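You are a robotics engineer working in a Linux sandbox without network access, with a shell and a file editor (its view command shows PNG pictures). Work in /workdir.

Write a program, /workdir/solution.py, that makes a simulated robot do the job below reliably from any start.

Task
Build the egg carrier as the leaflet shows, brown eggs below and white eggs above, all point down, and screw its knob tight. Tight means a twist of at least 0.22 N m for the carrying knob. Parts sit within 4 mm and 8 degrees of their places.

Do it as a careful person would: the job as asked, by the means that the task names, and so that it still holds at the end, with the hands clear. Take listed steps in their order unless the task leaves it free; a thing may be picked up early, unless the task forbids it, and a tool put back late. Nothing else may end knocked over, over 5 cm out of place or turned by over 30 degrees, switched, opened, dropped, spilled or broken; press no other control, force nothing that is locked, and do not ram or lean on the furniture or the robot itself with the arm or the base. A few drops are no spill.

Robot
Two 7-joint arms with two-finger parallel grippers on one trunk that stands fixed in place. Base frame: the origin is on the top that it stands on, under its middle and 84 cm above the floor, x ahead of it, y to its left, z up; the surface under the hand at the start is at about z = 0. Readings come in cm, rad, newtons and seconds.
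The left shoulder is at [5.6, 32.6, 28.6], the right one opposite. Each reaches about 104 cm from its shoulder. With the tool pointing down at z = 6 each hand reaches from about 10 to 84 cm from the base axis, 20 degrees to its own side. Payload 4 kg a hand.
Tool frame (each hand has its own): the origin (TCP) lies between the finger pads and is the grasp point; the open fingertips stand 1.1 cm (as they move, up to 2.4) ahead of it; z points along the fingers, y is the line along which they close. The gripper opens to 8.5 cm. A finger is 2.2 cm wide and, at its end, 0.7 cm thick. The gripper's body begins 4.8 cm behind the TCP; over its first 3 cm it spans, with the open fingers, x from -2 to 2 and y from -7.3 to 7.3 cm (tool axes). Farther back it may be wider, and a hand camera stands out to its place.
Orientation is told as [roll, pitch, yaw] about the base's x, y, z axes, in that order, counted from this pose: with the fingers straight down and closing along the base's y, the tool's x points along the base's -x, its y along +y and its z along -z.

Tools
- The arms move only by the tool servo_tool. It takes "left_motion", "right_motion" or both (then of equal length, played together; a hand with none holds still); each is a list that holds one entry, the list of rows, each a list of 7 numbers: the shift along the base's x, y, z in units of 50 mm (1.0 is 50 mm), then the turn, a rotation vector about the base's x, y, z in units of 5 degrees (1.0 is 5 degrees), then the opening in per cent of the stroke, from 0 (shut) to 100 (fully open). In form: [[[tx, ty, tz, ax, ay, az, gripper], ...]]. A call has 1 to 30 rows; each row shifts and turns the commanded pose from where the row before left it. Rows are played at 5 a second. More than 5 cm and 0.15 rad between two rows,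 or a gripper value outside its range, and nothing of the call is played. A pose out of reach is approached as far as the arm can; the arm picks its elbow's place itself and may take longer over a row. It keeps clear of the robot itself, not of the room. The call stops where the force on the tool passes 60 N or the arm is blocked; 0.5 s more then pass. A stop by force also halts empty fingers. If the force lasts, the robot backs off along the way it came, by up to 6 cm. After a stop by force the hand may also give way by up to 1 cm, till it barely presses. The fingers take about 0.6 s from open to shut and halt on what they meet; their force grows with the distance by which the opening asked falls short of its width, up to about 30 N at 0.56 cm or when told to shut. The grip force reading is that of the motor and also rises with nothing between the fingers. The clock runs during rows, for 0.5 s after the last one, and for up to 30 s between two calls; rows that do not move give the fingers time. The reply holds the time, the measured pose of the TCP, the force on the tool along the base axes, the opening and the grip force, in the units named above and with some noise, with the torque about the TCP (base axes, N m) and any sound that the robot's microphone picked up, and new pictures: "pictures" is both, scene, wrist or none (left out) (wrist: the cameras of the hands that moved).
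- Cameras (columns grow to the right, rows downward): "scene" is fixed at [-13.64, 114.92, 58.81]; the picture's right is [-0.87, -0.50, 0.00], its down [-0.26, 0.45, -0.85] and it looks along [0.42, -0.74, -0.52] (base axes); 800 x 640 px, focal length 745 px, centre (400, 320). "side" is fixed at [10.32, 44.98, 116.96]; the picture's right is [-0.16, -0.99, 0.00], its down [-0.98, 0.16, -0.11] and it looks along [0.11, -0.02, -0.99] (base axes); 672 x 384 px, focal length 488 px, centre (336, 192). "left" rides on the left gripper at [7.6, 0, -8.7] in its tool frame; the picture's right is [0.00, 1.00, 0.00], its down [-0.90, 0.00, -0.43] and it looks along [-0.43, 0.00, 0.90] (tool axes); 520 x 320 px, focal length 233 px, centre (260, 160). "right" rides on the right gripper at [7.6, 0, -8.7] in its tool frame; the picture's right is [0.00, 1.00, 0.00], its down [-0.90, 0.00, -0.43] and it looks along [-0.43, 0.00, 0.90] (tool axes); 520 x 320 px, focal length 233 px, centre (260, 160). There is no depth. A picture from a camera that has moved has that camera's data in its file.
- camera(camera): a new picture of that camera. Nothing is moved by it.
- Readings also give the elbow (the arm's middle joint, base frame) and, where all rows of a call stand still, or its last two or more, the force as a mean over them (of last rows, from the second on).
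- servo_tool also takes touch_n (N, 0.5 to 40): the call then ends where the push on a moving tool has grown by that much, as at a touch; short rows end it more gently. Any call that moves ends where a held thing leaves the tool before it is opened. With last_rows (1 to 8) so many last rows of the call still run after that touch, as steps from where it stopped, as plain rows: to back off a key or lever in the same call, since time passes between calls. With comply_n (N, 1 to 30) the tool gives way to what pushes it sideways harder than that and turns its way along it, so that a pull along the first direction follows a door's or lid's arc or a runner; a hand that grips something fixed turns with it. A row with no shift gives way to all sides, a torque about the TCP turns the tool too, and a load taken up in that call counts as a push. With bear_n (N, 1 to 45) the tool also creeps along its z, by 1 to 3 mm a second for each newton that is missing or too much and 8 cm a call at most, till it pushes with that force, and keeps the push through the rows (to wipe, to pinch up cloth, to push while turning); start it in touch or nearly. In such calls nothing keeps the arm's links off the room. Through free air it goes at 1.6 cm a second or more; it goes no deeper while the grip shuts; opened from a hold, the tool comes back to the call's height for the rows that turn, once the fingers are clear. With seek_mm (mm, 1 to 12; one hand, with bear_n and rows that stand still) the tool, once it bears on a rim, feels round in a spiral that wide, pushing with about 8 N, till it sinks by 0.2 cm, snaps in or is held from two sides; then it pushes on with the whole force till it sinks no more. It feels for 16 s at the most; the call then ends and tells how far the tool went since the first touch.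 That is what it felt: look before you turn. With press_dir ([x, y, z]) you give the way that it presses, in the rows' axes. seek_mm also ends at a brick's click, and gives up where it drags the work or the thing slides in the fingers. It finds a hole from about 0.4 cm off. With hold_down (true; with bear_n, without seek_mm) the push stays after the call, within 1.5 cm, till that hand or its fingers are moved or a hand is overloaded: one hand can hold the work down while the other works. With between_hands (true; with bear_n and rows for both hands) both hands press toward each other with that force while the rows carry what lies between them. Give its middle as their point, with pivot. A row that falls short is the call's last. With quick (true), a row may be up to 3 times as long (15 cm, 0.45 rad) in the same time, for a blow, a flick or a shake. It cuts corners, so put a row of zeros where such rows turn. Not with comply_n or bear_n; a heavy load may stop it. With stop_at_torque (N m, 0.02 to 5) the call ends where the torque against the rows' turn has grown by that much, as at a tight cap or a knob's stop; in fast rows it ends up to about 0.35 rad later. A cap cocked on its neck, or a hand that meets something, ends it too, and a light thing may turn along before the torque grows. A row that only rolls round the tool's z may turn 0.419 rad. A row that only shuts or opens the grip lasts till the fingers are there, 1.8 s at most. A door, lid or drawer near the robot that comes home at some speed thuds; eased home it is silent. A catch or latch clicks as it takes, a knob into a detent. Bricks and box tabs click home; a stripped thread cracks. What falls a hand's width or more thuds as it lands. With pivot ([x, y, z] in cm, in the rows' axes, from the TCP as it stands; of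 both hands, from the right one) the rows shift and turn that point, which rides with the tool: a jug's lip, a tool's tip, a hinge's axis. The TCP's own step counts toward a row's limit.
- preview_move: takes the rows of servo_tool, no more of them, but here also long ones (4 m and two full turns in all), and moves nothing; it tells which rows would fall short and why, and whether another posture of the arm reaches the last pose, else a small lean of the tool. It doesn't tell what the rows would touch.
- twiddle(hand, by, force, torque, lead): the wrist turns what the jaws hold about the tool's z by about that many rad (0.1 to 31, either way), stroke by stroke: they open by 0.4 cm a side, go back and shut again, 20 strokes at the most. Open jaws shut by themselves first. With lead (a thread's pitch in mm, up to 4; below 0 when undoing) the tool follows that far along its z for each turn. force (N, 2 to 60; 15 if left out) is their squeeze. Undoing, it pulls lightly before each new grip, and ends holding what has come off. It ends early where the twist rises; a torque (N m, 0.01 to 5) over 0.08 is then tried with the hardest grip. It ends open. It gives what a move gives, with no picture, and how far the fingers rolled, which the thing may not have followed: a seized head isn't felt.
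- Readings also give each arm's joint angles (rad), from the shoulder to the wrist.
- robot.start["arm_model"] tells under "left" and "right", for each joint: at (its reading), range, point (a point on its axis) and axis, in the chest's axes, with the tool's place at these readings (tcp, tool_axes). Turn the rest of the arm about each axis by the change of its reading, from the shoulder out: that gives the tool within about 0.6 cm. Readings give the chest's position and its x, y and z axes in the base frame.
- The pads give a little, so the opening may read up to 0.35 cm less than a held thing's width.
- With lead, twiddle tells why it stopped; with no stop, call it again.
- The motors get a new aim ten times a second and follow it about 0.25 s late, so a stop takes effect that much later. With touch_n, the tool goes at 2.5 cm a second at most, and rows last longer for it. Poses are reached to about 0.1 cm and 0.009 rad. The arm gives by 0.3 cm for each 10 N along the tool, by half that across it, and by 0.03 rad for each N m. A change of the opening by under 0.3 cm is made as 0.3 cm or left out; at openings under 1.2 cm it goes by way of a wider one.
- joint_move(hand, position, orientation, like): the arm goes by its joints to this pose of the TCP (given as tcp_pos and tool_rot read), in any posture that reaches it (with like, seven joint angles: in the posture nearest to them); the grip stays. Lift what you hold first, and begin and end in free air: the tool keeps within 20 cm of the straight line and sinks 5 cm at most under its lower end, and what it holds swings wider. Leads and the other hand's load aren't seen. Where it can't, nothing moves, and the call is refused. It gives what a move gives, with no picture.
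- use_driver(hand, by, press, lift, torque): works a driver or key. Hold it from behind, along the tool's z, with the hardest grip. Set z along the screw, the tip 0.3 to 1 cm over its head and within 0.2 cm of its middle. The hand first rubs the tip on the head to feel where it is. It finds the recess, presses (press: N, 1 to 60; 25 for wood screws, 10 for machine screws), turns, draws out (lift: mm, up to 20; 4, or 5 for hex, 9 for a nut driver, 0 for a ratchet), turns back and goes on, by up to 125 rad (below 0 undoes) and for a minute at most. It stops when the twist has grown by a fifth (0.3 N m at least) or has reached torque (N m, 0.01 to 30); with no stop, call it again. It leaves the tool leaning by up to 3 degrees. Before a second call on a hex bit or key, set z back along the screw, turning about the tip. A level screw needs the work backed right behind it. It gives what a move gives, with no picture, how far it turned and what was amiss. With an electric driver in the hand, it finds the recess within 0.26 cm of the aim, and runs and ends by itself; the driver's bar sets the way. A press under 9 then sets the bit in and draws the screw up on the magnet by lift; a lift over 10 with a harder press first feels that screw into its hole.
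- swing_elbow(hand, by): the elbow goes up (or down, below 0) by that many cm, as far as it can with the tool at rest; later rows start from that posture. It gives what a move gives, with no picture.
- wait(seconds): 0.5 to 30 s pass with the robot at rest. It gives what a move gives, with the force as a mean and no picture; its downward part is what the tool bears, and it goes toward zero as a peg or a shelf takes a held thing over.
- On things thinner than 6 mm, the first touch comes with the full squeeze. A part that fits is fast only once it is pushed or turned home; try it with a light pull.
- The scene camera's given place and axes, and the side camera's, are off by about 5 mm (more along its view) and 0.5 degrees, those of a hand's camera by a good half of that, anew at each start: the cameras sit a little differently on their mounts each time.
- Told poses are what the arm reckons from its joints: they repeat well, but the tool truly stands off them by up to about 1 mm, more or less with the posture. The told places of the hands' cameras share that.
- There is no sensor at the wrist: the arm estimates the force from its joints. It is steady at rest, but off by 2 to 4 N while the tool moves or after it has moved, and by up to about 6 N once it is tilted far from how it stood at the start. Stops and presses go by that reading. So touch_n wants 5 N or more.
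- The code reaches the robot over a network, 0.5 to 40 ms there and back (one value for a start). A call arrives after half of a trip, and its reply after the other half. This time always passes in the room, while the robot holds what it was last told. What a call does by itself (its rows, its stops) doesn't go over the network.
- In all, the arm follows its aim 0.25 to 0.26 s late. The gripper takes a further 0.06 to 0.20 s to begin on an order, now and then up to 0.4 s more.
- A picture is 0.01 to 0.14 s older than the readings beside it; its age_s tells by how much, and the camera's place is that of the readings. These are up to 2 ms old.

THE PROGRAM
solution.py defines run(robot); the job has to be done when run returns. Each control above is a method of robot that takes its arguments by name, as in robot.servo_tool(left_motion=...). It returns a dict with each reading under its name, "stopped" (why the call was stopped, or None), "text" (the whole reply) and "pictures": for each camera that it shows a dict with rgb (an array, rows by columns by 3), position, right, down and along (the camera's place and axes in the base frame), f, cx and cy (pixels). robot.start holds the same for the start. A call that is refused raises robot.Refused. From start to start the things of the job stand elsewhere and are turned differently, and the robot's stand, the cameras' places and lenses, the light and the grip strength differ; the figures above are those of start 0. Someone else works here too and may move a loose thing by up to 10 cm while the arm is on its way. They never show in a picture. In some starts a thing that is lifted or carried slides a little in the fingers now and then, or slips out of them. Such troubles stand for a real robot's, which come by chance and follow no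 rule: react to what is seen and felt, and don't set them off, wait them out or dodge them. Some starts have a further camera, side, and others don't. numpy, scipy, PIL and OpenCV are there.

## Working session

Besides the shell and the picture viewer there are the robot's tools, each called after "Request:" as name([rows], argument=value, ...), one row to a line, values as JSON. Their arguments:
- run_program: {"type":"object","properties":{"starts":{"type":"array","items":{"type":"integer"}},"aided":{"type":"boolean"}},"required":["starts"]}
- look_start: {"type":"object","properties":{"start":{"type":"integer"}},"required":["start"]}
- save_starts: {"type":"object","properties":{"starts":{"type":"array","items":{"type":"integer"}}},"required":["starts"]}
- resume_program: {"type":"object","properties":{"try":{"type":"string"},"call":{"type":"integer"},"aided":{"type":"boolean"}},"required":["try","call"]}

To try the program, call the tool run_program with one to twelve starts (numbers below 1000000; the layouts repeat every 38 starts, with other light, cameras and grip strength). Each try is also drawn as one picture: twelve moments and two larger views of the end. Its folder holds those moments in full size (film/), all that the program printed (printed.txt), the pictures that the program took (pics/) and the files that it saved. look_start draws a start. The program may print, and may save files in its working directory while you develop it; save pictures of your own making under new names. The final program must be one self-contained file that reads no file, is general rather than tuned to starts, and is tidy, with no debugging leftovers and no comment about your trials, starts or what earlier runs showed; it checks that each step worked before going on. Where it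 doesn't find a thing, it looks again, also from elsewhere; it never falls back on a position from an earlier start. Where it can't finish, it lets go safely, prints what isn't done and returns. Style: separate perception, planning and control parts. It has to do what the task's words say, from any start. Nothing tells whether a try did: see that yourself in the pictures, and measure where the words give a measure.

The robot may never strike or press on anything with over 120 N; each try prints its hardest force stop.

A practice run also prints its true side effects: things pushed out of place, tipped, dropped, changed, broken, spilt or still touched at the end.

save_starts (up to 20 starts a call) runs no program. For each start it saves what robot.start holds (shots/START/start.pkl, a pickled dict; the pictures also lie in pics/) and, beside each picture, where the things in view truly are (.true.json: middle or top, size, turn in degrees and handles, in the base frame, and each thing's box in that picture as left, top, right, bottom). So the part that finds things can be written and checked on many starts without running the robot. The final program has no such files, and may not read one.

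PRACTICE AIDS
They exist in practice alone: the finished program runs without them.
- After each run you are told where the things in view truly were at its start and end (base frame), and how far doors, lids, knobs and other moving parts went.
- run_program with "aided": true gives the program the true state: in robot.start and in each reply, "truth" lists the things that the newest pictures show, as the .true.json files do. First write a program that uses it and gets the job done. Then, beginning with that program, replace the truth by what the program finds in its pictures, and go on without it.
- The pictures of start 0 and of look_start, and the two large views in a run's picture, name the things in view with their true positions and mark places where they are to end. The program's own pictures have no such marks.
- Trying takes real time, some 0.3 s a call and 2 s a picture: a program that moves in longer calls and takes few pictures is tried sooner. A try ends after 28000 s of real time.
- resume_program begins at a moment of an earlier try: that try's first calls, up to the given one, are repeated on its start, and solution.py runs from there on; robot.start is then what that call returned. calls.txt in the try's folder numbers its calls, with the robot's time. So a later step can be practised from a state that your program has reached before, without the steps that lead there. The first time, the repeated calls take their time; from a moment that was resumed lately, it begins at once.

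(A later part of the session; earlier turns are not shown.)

View /workdir/runs/034_start355/film.png

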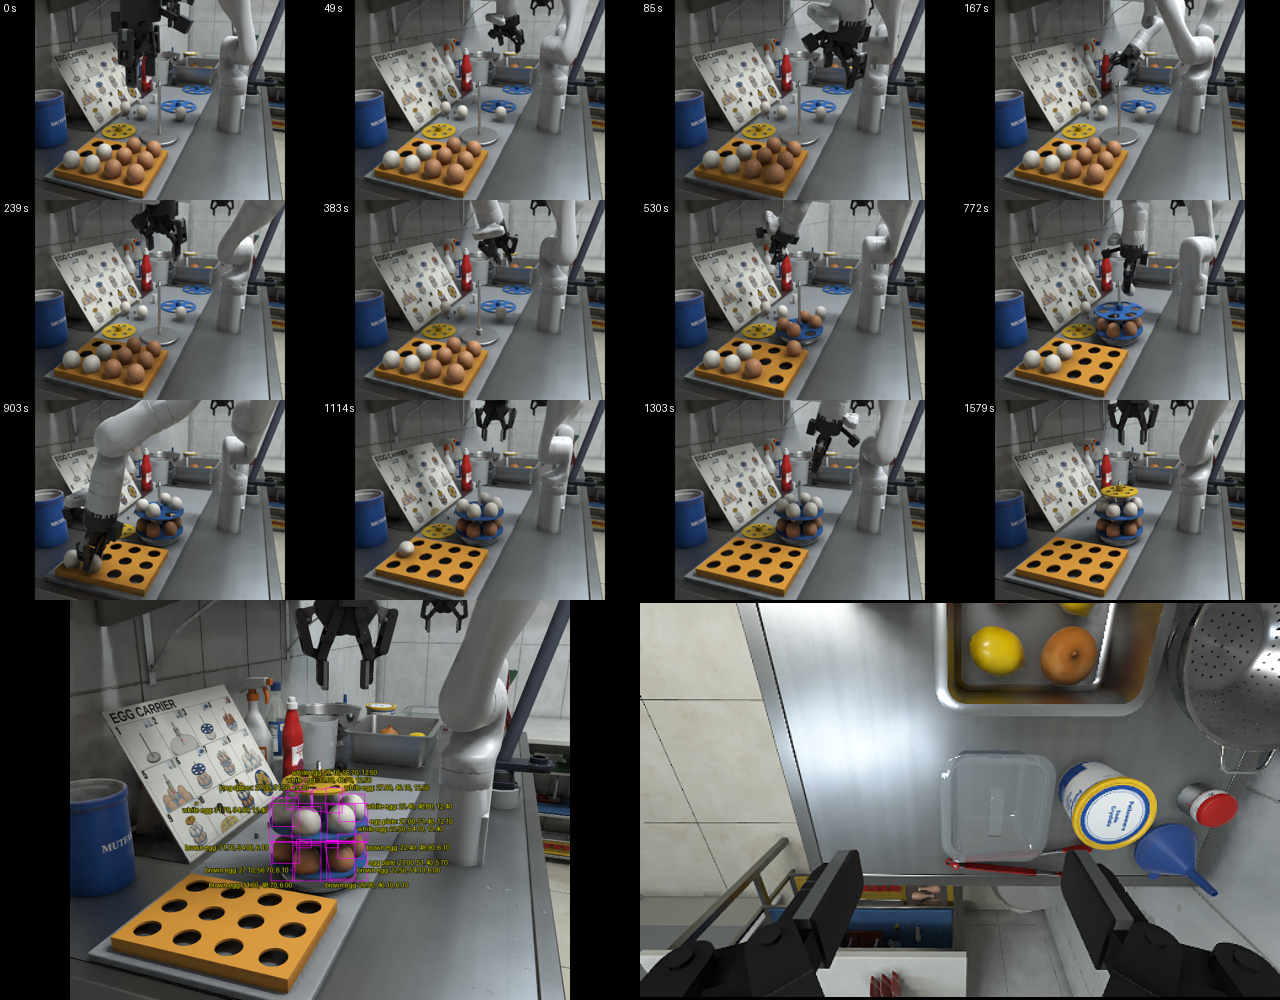

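```bash
cd /workdir; ls runs/034_start355 runs/034_start355/film; ls runs/034_start355/pics | wc -l; cat runs/034_start355/printed.txt; tail -5 runs/034_start355/calls.txt | cut -c1-250; grep -n "servo_tool" runs/034_start355/calls.txt | tail -12 | cut -c1-200; cat src/e2_grasp.py | grep -v '# DEV'
```

```text
runs/034_start355:
calls.txt
film
film.png
pics
printed.txt
solution.py

runs/034_start355/film:
00_0s.png
01_49s.png
02_85s.png
03_167s.png
04_239s.png
05_383s.png
06_530s.png
07_772s.png
08_903s.png
09_1114s.png
10_1303s.png
11_1579s.png
326
A knob has left the fingers.
Not finished: no knob can be reached.  Still to be put in: knob.
898 1569.6 s joint_move
899 1571.2 s joint_move
900 1574.0 s joint_move
901 1576.0 s joint_move
902 1578.7 s joint_move
813:813 1402.3 s servo_tool
814:814 1403.0 s servo_tool
816:816 1405.1 s servo_tool
817:817 1406.4 s servo_tool
818:818 1407.3 s servo_tool
819:819 1408.6 s servo_tool
850:850 1471.3 s servo_tool
851:851 1475.7 s servo_tool
853:853 1477.3 s servo_tool
854:854 1478.7 s servo_tool
855:855 1479.8 s servo_tool
856:856 1480.7 s servo_tool
# =============================================================================
# Planning: grasps
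# =============================================================================

RISE = 7.0              # the hand comes straight down from this far over a grasp
OVER_POST = 1.5         # and a part that goes on the post from this far over its top
STEEPEST = 70.0         # the most that the tool leans from the vertical, in degrees
GRASP_SWIVELS = (-95, -75, -50, -25, 0, 25, 50, 75, 95)


@dataclass
class Grips:
    """Ways to hold a part, in the part's frame: tool orientations R (t, 3, 3) and, for each of them,
    tool positions p (t, n, 3) with their costs (t, n).  The fingers then stand the width apart."""
    R: np.ndarray
    p: np.ndarray
    cost: np.ndarray
    width: float

    @staticmethod
    def of(held, width):
        """The one grip by which a part, given in the tool frame, is held."""
        return Grips(held.R.T[None], -(held.p @ held.R)[None, None], np.zeros((1, 1)), width)

    def only(self, allowed):
        return replace(self, cost=np.where(allowed, self.cost, np.inf))


@cache
def square_grips(kind):
    """Grips that close squarely across the part's axis; they differ in tilt and in where the pads lie."""
    width, low, high = SHAPES[kind].grip
    holed, span = SHAPES[kind].hole_ring, 90 if kind.endswith("spacer") else 180
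    tilt, phase = grid(np.arange(-60, 61, 7.5), (0, 15, 30, 45)) if holed else grid(np.arange(-span, span, 7.5), (0,))
    R = tool_axes(phase, tilt)
    if low == high:
        aside, height = grid((-0.45, -0.2, 0, 0.2, 0.45), (low, low + 0.25))
    else:
        pitch = 0.165 if kind == "short spacer" else 0.33
        aside, height = grid(np.arange(-0.66, 0.67, pitch), np.arange(high + 0.1, max(low, -0.2), -pitch))
    middle = aside[:, None] * (spin(phase) @ X)[:, None] + height[:, None] * UP
    p = middle - (finger_tip(width) - 0.9) * R[:, None, :, 2]
    x, _, z = np.moveaxis((np.linspace(low, high, 24)[:, None] * UP - p[:, :, None]) @ R[:, None], -1, 0)
    inside = np.minimum(1.1 - np.abs(x), finger_tip(width) - z)
    hold = 2 * inside.max(-1) if low == high else (high - low) * (inside > 0.05).mean(-1)
    return Grips(R, p, np.where(hold > 0.95, 1.5 / np.maximum(hold, 0.95), np.inf), width)


@cache
def skew_grips(kind, skew):
    """Grips on an egg that close askew to its axis by so many degrees: enough to get it out of a corner."""
    shape, (side, tilt) = SHAPES[kind], grid((-1, 1), np.arange(-180, 180, 10))
    width = 2 * np.hypot(shape.radius * np.cos(np.radians(skew)), shape.half_height * np.sin(np.radians(skew)))
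    R = turn(np.radians(skew * side)[:, None] * X) @ tool_axes(0 * tilt, tilt)
    p = 0.15 * UP - (finger_tip(width) - np.array([[1.2], [0.85]])) * R[:, None, :, 2]
    return Grips(R, p, np.tile([1.5, 2.0], (len(R), 1)) + skew / 90, width)


def twins(part, pitch):
    """The orientations in which a part looks the same as in its own, so many degrees apart if it is round."""
    if part.shape.hole_ring:
        return part.R @ spin(np.arange(0, 360, 60))
    level = spin(np.degrees(np.arctan2(part.axis[1], part.axis[0]))) @ turn(np.radians(part.lean) * Y)
    turns = (level if part.lean > 15 else upright_to(part.axis)) @ spin(np.arange(0, 360, pitch))
    return np.vstack([turns, turns @ upright_to(-UP)]) if part.is_spacer else turns


@dataclass
class Grasp:
    """A tool pose at a part, with the posture from which the hand comes down to it, so far above."""
    p: np.ndarray
    R: np.ndarray
    q: np.ndarray
    rise: float
    width: float
    opening: float

    def following(self, start, end, with_holes=False):
        """This grasp moved along with a part from one pose to another.  A turn about the part's own
        axis counts only where its holes are to be followed."""
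        Q = end.R @ start.R.T if with_holes else start.R @ upright_to(end.axis @ start.R) @ start.R.T
        return replace(self, p=end.p + Q @ (self.p - start.p), R=Q @ self.R)

    def near(self, other):
        return length(self.p - other.p) < 0.35 and length(turn_between(self.R, other.R)) < 0.07


def crowding(gap, ample):
    """The cost of a gap that is less than ample."""
    share = gap / ample
    return 0.6 / np.maximum(share, 0.12) - 0.6 + 12 * np.maximum(0.12 - share, 0)


class Reach:
    """What it costs an arm to hold a part in one pose, for each grip and each twin of the pose.  The
    hand, opened by the play, has to clear the space on its way down and up.  A plan keeps a reserve
    of room, which the grip that the hand really has may use up."""

    def __init__(self, space, now, part, grips, play, rise, swivels):
        self.chain, self.width, self.rise = space.chain, grips.width, rise
        self.reserve = 1.0 if grips.cost.size > 1 else 0.0
        self.opening = grips.width + play
        frames = twins(part, 15 if self.reserve else 5)
        self.R = frames @ grips.R[:, None]
        self.p = part.p + np.einsum("sij,tnj->tnsi", frames, grips.p)
        lean = angle(self.R[..., 2], -UP)
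        steepness = (lean / 70) ** 2 + np.maximum(lean - 55, 0) / 10
        steepness[lean >= STEEPEST + 10 * (1 - self.reserve)] = np.inf
        self.costs = grips.cost[..., None] + steepness[:, None]
        self.q = np.zeros((*lean.shape, 7))
        self._rate_hand(space)
        self._rate_arm(space, now, swivels)

    def _rate_hand(self, space):
        pads = finger_pads(self.opening) + (0, 0, finger_tip(self.width) - finger_tip(self.opening), 0)
        body = hand_balls(self.opening)
        for balls, least, ample, lifts in ((pads, 0.1, 0.6, (0, 0.45, 1.3, 2.6)), (body[:44], 0.12, 1.0, (0, 1.5, 4)),
                                           (body[44:], 0.45, 2.0, (0, 3.5, self.rise))):
            gap, least = np.full(self.costs.shape, ample), least - 0.25 * (1 - self.reserve)
            for lift in lifts:
                t, _, s = index = np.nonzero(np.isfinite(self.costs) & (gap > least))
                there = space.hand_gap(self.p[index] + lift * UP, self.R[t, s], balls, ample)
                gap[index] = np.minimum(gap[index], there)
            self.costs += np.where(gap > least, crowding(gap, ample), np.inf)

    def _rate_arm(self, space, now, swivels):
        t, s = np.nonzero(np.isfinite(self.costs).any(1))
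        p, R = self.p[t, self.costs[t, :, s].argmin(1), s], self.R[t, s]
        index, q = self.chain.postures(p + self.rise * UP, R, swivels, slack=0.06)
        best = np.full(self.q.shape[:2], np.inf)
        if len(q):
            _, gap, slack = space.follow(q, [(p[index] + share * self.rise * UP, R[index]) for share in (0.5, 0.0)])
            possible = (gap > 0.1 + 0.4 * self.reserve) & (slack > 0.04 + 0.05 * self.reserve)
            cost = (0.3 * joint_distance(q, now) + 0.5 * awkwardness(self.chain, q) + crowding(gap, 3.0)
                    + 8 * np.maximum(0.25 - slack, 0) + np.where(possible, 0, np.inf))
            order = np.argsort(-cost)
            best[t[index[order]], s[index[order]]] = cost[order]
            self.q[t[index[order]], s[index[order]]] = q[order]
        self.costs += best[:, None]

    @property
    def cost(self):
        """The cost of each grip."""
        return self.costs.min(2)

    def costs_from(self, start, weight):
        """The cost of each grip for each twin of an earlier reach, with the way from there weighed in."""
        way = weight * joint_distance(start.q[:, :, None], self.q[:, None])
        return (self.costs[:, :, None] + way[:, None]).min(3)

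    def grasps(self, extra=0.0, count=4):
        """The cheapest grasps, each with another orientation; extra is a further cost for each grip and twin."""
        costs = self.costs + extra
        for t, s in np.transpose(np.unravel_index(np.argsort(costs.min(1), axis=None)[:count], self.q.shape[:2])):
            n = np.argmin(costs[t, :, s])
            if np.isfinite(costs[t, n, s]):
                p, R = self.p[t, n, s], self.R[t, s]
                (q,), _ = self.chain.track(self.q[t, s][None], p + self.rise * UP, R)
                yield Grasp(p, R, q, self.rise, self.width, self.opening)


class Planner:
    """Plans how an arm, now in a given posture, gets a part to a goal: at once, or by way of
    stages where it sets the part down to take it anew.  fixtures are the solids beyond the world's."""

    GOOD_ENOUGH, STAGE_COST = 7.5, 2.0

    def __init__(self, world, chain, now, fixtures, part):
        self.world, self.chain, self.now, self.part = world, chain, now, part
        self.solids = world.solids([part]) + fixtures

    def reach(self, pose, grips, placing, swivels=GRASP_SWIVELS):
        space = Space(self.chain, self.solids + ([] if placing else pose.solids()))
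        play = (0.55 if placing else 0.9) if pose.is_egg else (0.8 if placing else 1.3)
        bottom = pose.p[2] - pose.drop()
        rise = max(RISE, LOW_LAYER + 1 - bottom)
        if self.world.on_post(pose):
            rise = max(self.world.post_top + OVER_POST - bottom, 0 if placing else 4.5)
        return Reach(space, self.now, pose, grips, play, rise, swivels)

    def in_place(self):
        """The grasps by which the part can be held where it is."""
        return list(self.reach(self.part, square_grips(self.part.kind), False).grasps())

    def from_above(self):
        """The grasps that have the tool in line with the part's axis, and the elbow straight up: in
        any other posture the elbow swings out while the tool rolls."""
        grips = square_grips(self.part.kind)
        in_line = (angle(grips.R[:, :, 2], -UP) < 1)[:, None] & (length(grips.p[..., :2]) < 0.01)
        return list(self.reach(self.part, grips.only(in_line), False, swivels=(0,)).grasps())

    def refuge(self, grips):
        """The stage on which the part, held like that, is best set down; None if there is none."""
        costs = [(self.reach(stage, grips, True).cost.min() + stage.lean / 30, stage) for stage in self.stages()]
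        cost, stage = min(costs, key=lambda pair: pair[0])
        return stage if np.isfinite(cost) else None

    def transfer(self, goal):
        """The grasps to try on the part, and the pose to which it then goes; no grasps if there is no way."""
        grips = square_grips(goal.kind)
        end = self.reach(goal, grips, True)
        start, final = self.reach(self.part, grips.only(np.isfinite(end.cost)), False), end.cost
        options = [((start.cost + final).min(), start, end.costs_from(start, 0.6 * goal.is_egg), goal)]
        if options[0][0] > self.GOOD_ENOUGH and np.isfinite(final).any():
            stages = self.stages()
            costs = np.array([self.reach(stage, grips, False).cost for stage in stages])
            onward = (costs + final).min((1, 2)) + self.STAGE_COST
            onward = np.minimum(onward, ((costs[:, None] + costs).min((2, 3)) + onward).min(1) + self.STAGE_COST)
            for skew in range(0, 91 if goal.is_egg else 1, 15):
                held = skew_grips(goal.kind, skew) if skew else grips
                start = self.reach(self.part, held, False)
                for stage, cost, rest in sorted(zip(stages, costs, onward), key=lambda stop: stop[2]):
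                    if start.cost.min() + rest + 1.5 < min(option[0] for option in options) and not self._is_at(stage):
                        cost = self.reach(stage, held.only(np.isfinite(start.cost)), True).cost if skew else cost
                        options.append(((start.cost + cost).min() + rest, start, cost[..., None], stage))
        total, start, extra, target = min(options, key=lambda option: option[0])
        return list(start.grasps(extra)) if np.isfinite(total) else [], target

    def _is_at(self, pose):
        apart = angle(pose.axis, self.part.axis)
        return length(pose.p - self.part.p) < 3 and (apart < 25 or (pose.is_spacer and apart > 155))

    def free_spots(self):
        """A few free spots on the mat, well apart; the best is the freest that is within easy reach."""
        world = self.world
        spots = world.spots(1.5)
        spots = spots[world.floor(spots) == MAT_TOP]
        edge = np.min(world.kitchen.mat.half[:2] - np.abs(spots - world.kitchen.mat.p)[:, :2], 1)
        things = Obstacles([solid for solid in self.solids if solid.p[2] + solid.half[2] > MAT_TOP + 0.1])
        free = np.minimum(things.clearance(spots[:, None] + UP, np.zeros(1), 16.0), edge + 1) - self.part.shape.radius
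        far = length((spots - self.chain.base)[:, :2])
        under_shelf = np.maximum((spots - world.kitchen.origin)[:, 0] - 5, 0)
        merit = np.minimum(free, 5) - 0.1 * np.abs(far - 42) - 0.15 * under_shelf - 0.02 * length(spots - world.stand.p)
        chosen = []
        for k in np.argsort(-merit):
            if not chosen or (len(chosen) < 3 and free[k] > 2.5 and length(spots[k] - chosen).min() > 14):
                chosen.append(spots[k])
        return chosen

    def stages(self):
        """Poses in which the part can be set down: on the mat, or in the tray."""
        world, part, kind = self.world, self.part, self.part.kind
        turns = [] if part.is_egg else [part.R if part.lean < 3 else np.eye(3)]
        if part.is_egg or part.lean > 15 and not part.shape.hole_ring:
            leans = [90] if not part.is_egg else [EGG_LYING] + [part.lean] * int(EGG_LYING + 10 < part.lean < 125)
            turns += [spin(heading) @ turn(np.radians(lean) * Y) for lean in leans
                      for heading in range(0, 180 if part.is_spacer else 360, 60)]
        poses = [Part(kind, spot + Part(kind, spot, R).drop() * UP, R) for spot in self.free_spots() for R in turns]
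        if part.is_egg:
            seats = world.tray.holes() + EGG_SEAT * UP
            others = np.array([other.p for other in world.parts() if other is not part and other is not world.tray])
            apart = np.sort(length(seats[:, None] - others), 1)
            order = np.argsort(-np.minimum(apart[:, :3], 9).sum(1))
            poses += [Part(kind, seats[k]) for k in order if apart[k, 0] > 4.5][:4]
        return poses

    def hole_order(self, plate):
        """The plate's holes in opposite pairs, which keep it level; those hardest to reach come first,
        while they have no neighbours."""
        eggs = [Part(self.part.kind, hole + EGG_SEAT * UP) for hole in plate.holes()]
        bare, costs = self.solids, []
        for egg in eggs:
            self.solids = bare + [solid for other in eggs if other is not egg for solid in other.solids()]
            costs.append(self.reach(egg, square_grips(egg.kind), True).cost.min())
        self.solids = bare
        pairs = sorted(range(3), key=lambda k: -max(costs[k], costs[k + 3]))
        return [k for pair in pairs for k in (pair, pair + 3)]
```

```bash
cd /workdir && sed -n 820,902p runs/034_start355/calls.txt | awk '{printf "%s:%s ", $1, substr($4,1,5)}'; echo; ls runs/034_start355/pics | sort -n | tail -24; python - <<'E'
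import glob,os,cv2,numpy as np
fs=sorted(glob.glob('runs/034_start355/pics/*_left.png'),key=lambda f:int(os.path.basename(f).split('_')[0]))[-9:]
ims=[cv2.putText(cv2.imread(f),os.path.basename(f),(5,20),0,0.6,(0,255,255),2) for f in fs]
cv2.imwrite('view/a.png',np.vstack([np.hstack(ims[i:i+3]) for i in (0,3,6)]))
E
grep -v '# DEV' src/b_parts.py | sed -n 150,349p
```

```text
820:camer 821:joint 822:joint 823:joint 824:joint 825:joint 826:joint 827:joint 828:joint 829:joint 830:camer 831:joint 832:joint 833:joint 834:joint 835:camer 836:joint 837:joint 838:joint 839:joint 840:joint 841:camer 842:joint 843:joint 844:joint 845:joint 846:joint 847:joint 848:joint 849:camer 850:servo 851:servo 852:camer 853:servo 854:servo 855:servo 856:servo 857:joint 858:joint 859:joint 860:camer 861:joint 862:joint 863:joint 864:joint 865:joint 866:joint 867:camer 868:joint 869:joint 870:joint 871:joint 872:joint 873:joint 874:joint 875:camer 876:joint 877:joint 878:joint 879:joint 880:joint 881:joint 882:joint 883:camer 884:joint 885:joint 886:joint 887:joint 888:joint 889:joint 890:joint 891:joint 892:joint 893:camer 894:joint 895:joint 896:joint 897:camer 898:joint 899:joint 900:joint 901:joint 902:joint 
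880_left.json
880_left.png
890_left.json
890_left.png
895_left.json
895_left.png
901_left.json
901_left.png
910_left.json
910_left.png
913_left.json
913_left.png
921_left.json
921_left.png
928_left.json
928_left.png
936_left.json
936_left.png
944_left.json
944_left.png
955_left.json
955_left.png
959_left.json
959_left.png
    def seen_from(self, p, R):
        return Part(self.kind, (self.p - p) @ R, R.T @ self.R)

    def shifted(self, by):
        return Part(self.kind, self.p + by, self.R)

    def turned(self, R, pivot):
        return Part(self.kind, pivot + R @ (self.p - pivot), R @ self.R)

    def take_pose(self, other):
        self.p, self.R = other.p, other.R

    def holes(self):
        if self.kind == "tray":
            return self.at(TRAY_HOLES)
        return self.at(circle(self.shape.hole_ring, self.shape.drums[0][2], 6))

    def drop(self):
        """How far its lowest point lies under its middle."""
        r, z = np.array(self.shape.profile).T
        return np.max(r * length(self.axis[:2]) - z * self.axis[2])

    def solids(self, berth=0.0):
        if self.is_egg:
            half = self.shape.radius, self.shape.radius, self.shape.half_height - 0.05
            return [Solid("egg", self.at(0.12 * UP), half, self.R, berth)]
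        if self.kind == "tray":
            return [Solid("box", self.p, TRAY_HALF, self.R, berth)]
        return [Solid("drum", self.at((a + b) / 2 * UP), (r, r, (b - a) / 2), self.R, berth)
                for r, a, b in self.shape.drums]

    def balls(self):
        """Balls (x, y, z, radius) that outline the part."""
        if self.is_egg:
            local = [(0, 0, EGG_WAIST, self.shape.radius), (0, 0, 1.0, 1.85), (0, 0, -0.6, 1.9), (0, 0, -1.35, 1.5)]
        else:
            local = [(x, y, z, 0.0) for r, a, b in self.shape.drums for z in np.linspace(a, b, 1 + round(b - a))
                     for x, y, _ in circle(r, n=max(8, round(5 * r)))]
            local += [(x, y, z, 0.3) for r, a, _ in self.shape.drums for ring in np.arange(2.0, r - 0.5, 1.6)
                      for x, y, z in circle(ring, a + 0.3, round(3.5 * ring))]
        local = np.array(local, float)
        return np.hstack([self.at(local[:, :3]), local[:, 3:]])


class Kitchen:
    """The fixed furnishing round the mat.  The robot stands somewhere along the counter, so
    all of it is laid out from the place of the egg tray, which the cameras give."""

    def __init__(self, tray):
        self.origin = tray.p * (1, 1, 0) - (6.0, 19.3, 0)
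        self.mat = self._box((-9.0, -57.5, 0), (21.0, 29.5, MAT_TOP))
        self.counter = self._box((-35, -170, -10), (45, 31.5, 0))
        slope = turn(np.radians(28) * Y)
        self.leaflet = Solid("box", self.origin + (31.4, -19.8, 13.5), (0.5, 21.0, 15.6), slope, 0.15)
        self.behind_leaflet = [self._box((25.5, -41, 0), (45, 1, 3))]
        self.pegs = [self._post(16.4, y, 0.35, 2.5, 0.15) for y in (-22.5, -16.5, -10.5)]
        self.clutter = [
            self._post(34.3, 11.8, 5.95, 17.5, 0.15),                 # canister
            self._post(26.0, -52.0, 3.7, 24.0, 0.6),                  # washing-up liquid
            self._post(33.0, -46.5, 4.8, 29.5, 0.6),                  # spray bottle
            self._post(23.8, -67.2, 6.25, 15.6, 0.1),                 # jug
            self._box((20.5, -63, 0), (27, -58.3, 15.6), 0.3),        # its spout
            self._box((-7.5, -99, 0), (17.7, -72.4, 10.4), 0.1),      # pan
            self._box((20, -130, 0), (45, -72, 22), 1.0),             # colander and tubs
            self._box((30, -72, 0), (45, -50, 32), 1.0),              # bottles
        ]
        self.walls = [
            self._box((13.7, -10.5, 46.5), (45, 46, 140), 1.6),   # shelf with the dish rack
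            self._box((15.5, -115, 45.5), (45, -10, 140), 1.6),   # spice shelves
            self._box((28, -13, 36), (45, -7, 47), 1.0),          # shelf brackets
            self._box((44, -200, -10), (60, 200, 140), 1.5),      # back wall
            self._box((19.5, 44.5, -84), (45, 160, 140), 1.5),    # side wall
        ]

    def _box(self, low, high, berth=0.0):
        return box(self.origin + low, self.origin + high, berth)

    def _post(self, x, y, radius, height, berth):
        return bar(self.origin + (x, y, 0), self.origin + (x, y, height), radius, berth)

    def solids(self):
        return [self.mat, self.counter, self.leaflet] + self.pegs + self.clutter + self.walls


class Obstacles:
    """Distances to a set of solids."""

    def __init__(self, solids):
        self.solids = list(solids)
        middles = np.array([s.p for s in self.solids]).reshape(-1, 3)
        spans = np.array([np.abs(s.R) @ s.half + s.berth for s in self.solids]).reshape(-1, 3)
        self.low, self.high = middles - spans, middles + spans

    def clearance(self, centres, radii, limit=3.0):
        """The least gap, up to the limit, of each of n groups of balls (n, m, 3)."""
        gaps = np.full(len(centres), limit)
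        if not len(centres):
            return gaps
        reach = np.broadcast_to(radii, centres.shape[1:2]) + limit
        low, high = (centres - reach[:, None]).min(1), (centres + reach[:, None]).max(1)
        near = ((low[:, None] < self.high) & (high[:, None] > self.low)).all(2)
        for k in np.flatnonzero(near.any(0)):
            rows, solid = near[:, k], self.solids[k]
            gaps[rows] = np.minimum(gaps[rows], (solid.distance(centres[rows]) - radii).min(1) - solid.berth)
        return gaps

    def hide(self, points, eye):
        """Which of the points cannot be seen from the eye."""
        hidden = np.zeros(len(points), bool)
        if len(points) and self.solids:
            middle = points.mean(0)
            way, spread = unit(eye - middle), length(points - middle).max()
            offset, size = (self.low + self.high) / 2 - middle, length(self.high - self.low) / 2 + spread
            along = np.clip(offset @ way, 0, length(eye - middle))
            for k in np.flatnonzero(length(offset - along[:, None] * way) < size):
                hidden |= self.solids[k].chord(points, eye) > 0.35
        return hidden


class World:
    """What is known of the scene: the fixtures, the loose parts and the parts built in."""

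    def __init__(self, tray):
        self.tray, self.kitchen, self.stand = tray, Kitchen(tray), None
        self.loose, self.built = [], []

    def parts(self):
        return [part for part in (self.tray, self.stand, *self.built, *self.loose) if part]

    def solids(self, without=()):
        return self.kitchen.solids() + [s for part in self.parts() if part not in without for s in part.solids()]

    def room(self, *without):
        return Obstacles(self.solids(without))

    def floor(self, points, reach=0.0):
        """Height of the highest surface that could bear a thing within the reach of these points."""
        height = np.zeros(np.shape(points)[:-1])
        for base in [self.kitchen.mat] + [part.solids()[0] for part in (self.tray, self.stand) if part]:
            level = np.asarray(points) * (1, 1, 0) + base.p[2] * UP
            height = np.where(base.distance(level) < reach, np.maximum(height, base.p[2] + base.half[2]), height)
        return height

    def holes(self):
        """The holes in which an egg can sit."""
        return np.vstack([part.holes() for part in (self.tray, *self.built) if part.kind in ("tray", "plate")])

    @property
    def post_top(self):
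        return self.stand.at(self.stand.shape.profile[-1][1] * UP)[2]

    def next_on_post(self, kind):
        """The pose in which a part comes to lie on the stack."""
        stacked = [part for part in (self.stand, *self.built) if not part.is_egg]
        height = stacked[-1].p[2] + stacked[-1].shape.half_height + SHAPES[kind].half_height
        return Part(kind, self.stand.p * (1, 1, 0) + height * UP, spin(HOLES_HEADING))

    def full_carrier(self):
        """The room that the carrier takes up once both of its plates are filled."""
        return bar(self.stand.p, self.stand.p + UPPER_EGGS_TOP * UP, SHAPES["plate"].radius, 0.2)

    def tier(self):
        """The uppermost plate and what has been built in since."""
        return self.built[max(k for k, part in enumerate(self.built) if part.kind == "plate"):]

    def riding_on(self, base):
        """The tray or the stand, and the parts that would move with it."""
        if base is self.stand:
            return [base] + self.built
        return [base] + [part for part in self.loose if length(base.holes() + EGG_SEAT * UP - part.p).min() < 1.0]

    def over_plate(self, part):
        return part.is_egg and any(other.kind == "plate" and length(other.p - part.p) < 6.5 for other in self.built)

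    def turn_round_post(self, parts, degrees):
        for part in parts:
            part.take_pose(part.turned(spin(degrees), self.stand.p))

    def forget(self, part):
        self.loose, self.built = ([other for other in parts if other is not part] for parts in (self.loose, self.built))

    def on_post(self, part):
        return not part.is_egg and length((part.p - self.stand.p)[:2]) < 0.8 and part.lean < 15

    def in_carrier(self, part):
        return self.on_post(part) or self.over_plate(part)

    def missing(self, kind):
        return BILL.count(kind) - sum(part.kind == kind for part in self.parts())

    def spots(self, pitch, area=None):
        """Points on the counter and the mat that the furnishing leaves free: all round the job, or
        within an area given by its middle and radius."""
        x, y = grid(np.arange(-28, 38, pitch), np.arange(-68, 32, pitch))
        points = self.kitchen.origin + np.stack([x, y, 0 * x], 1)
        if area is not None:
            points = points[length((points - area[0])[:, :2]) < area[1]]
        points[:, 2] = self.floor(points)
        furnishing = Obstacles(self.kitchen.clutter + [self.kitchen.leaflet] + self.kitchen.behind_leaflet)
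        return points[furnishing.clearance(points[:, None] + UP, np.zeros(1)) > 0]
```

View /workdir/view/a.png

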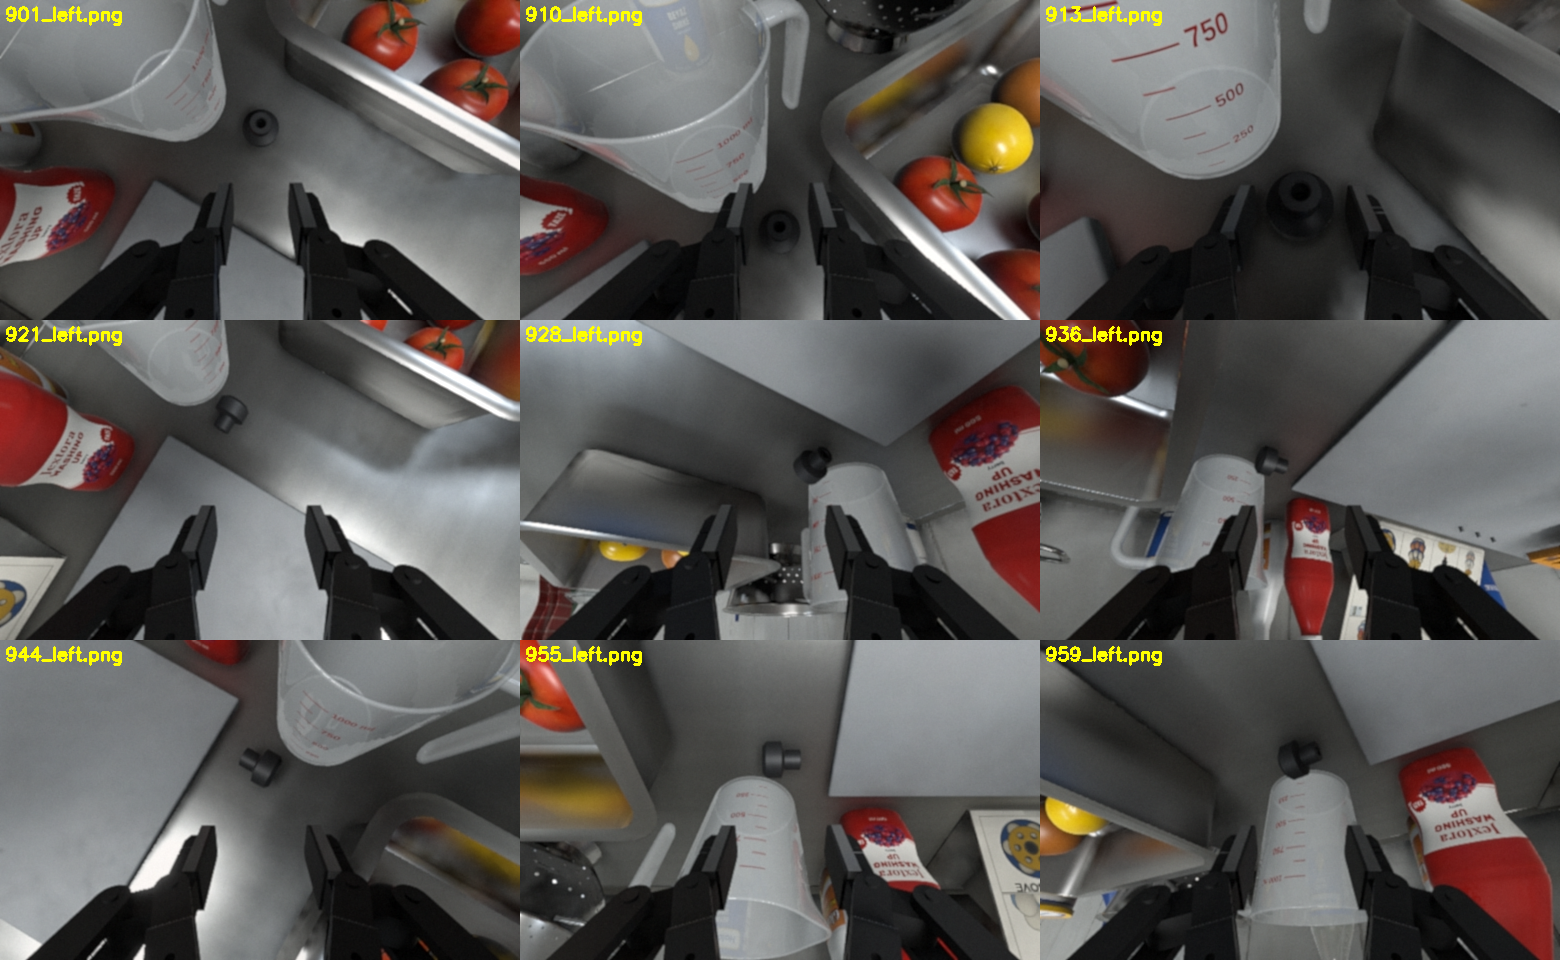

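```bash
cd /workdir && python - <<'E'
import glob,os,cv2,numpy as np,json
ims=[]
for s in range(354,366):
    f=sorted(glob.glob(f'runs/034_start{s}/film/*.png'))[-1];im=cv2.imread(f)
    if s==354: print(im.shape)
    ims.append(cv2.putText(cv2.resize(im,(500,400),interpolation=cv2.INTER_AREA),str(s),(5,22),0,0.8,(0,255,255),2))
cv2.imwrite('view/a.png',np.vstack([np.hstack(ims[i:i+4]) for i in (0,4,8)]))
E
for s in $(seq 354 365); do echo $s $(grep -c twiddle runs/034_start$s/calls.txt) $(grep twiddle runs/034_start$s/calls.txt | tail -1) '|' $(cat runs/034_start$s/printed.txt); done
```

```text
(400, 640, 3)
354 4 694 1376.2 s twiddle | A plate has left the fingers.
355 0 | A knob has left the fingers. Not finished: no knob can be reached. Still to be put in: knob.
356 4 617 1220.4 s twiddle |
357 4 569 1157.9 s twiddle |
358 4 599 1191.5 s twiddle |
359 4 777 1516.9 s twiddle | A white egg has left the fingers.
360 4 648 1279.8 s twiddle | A brown egg has left the fingers.
361 4 650 1288.7 s twiddle |
362 4 780 1561.7 s twiddle |
363 4 609 1225.3 s twiddle |
364 4 638 1287.1 s twiddle |
365 4 621 1231.4 s twiddle |
```

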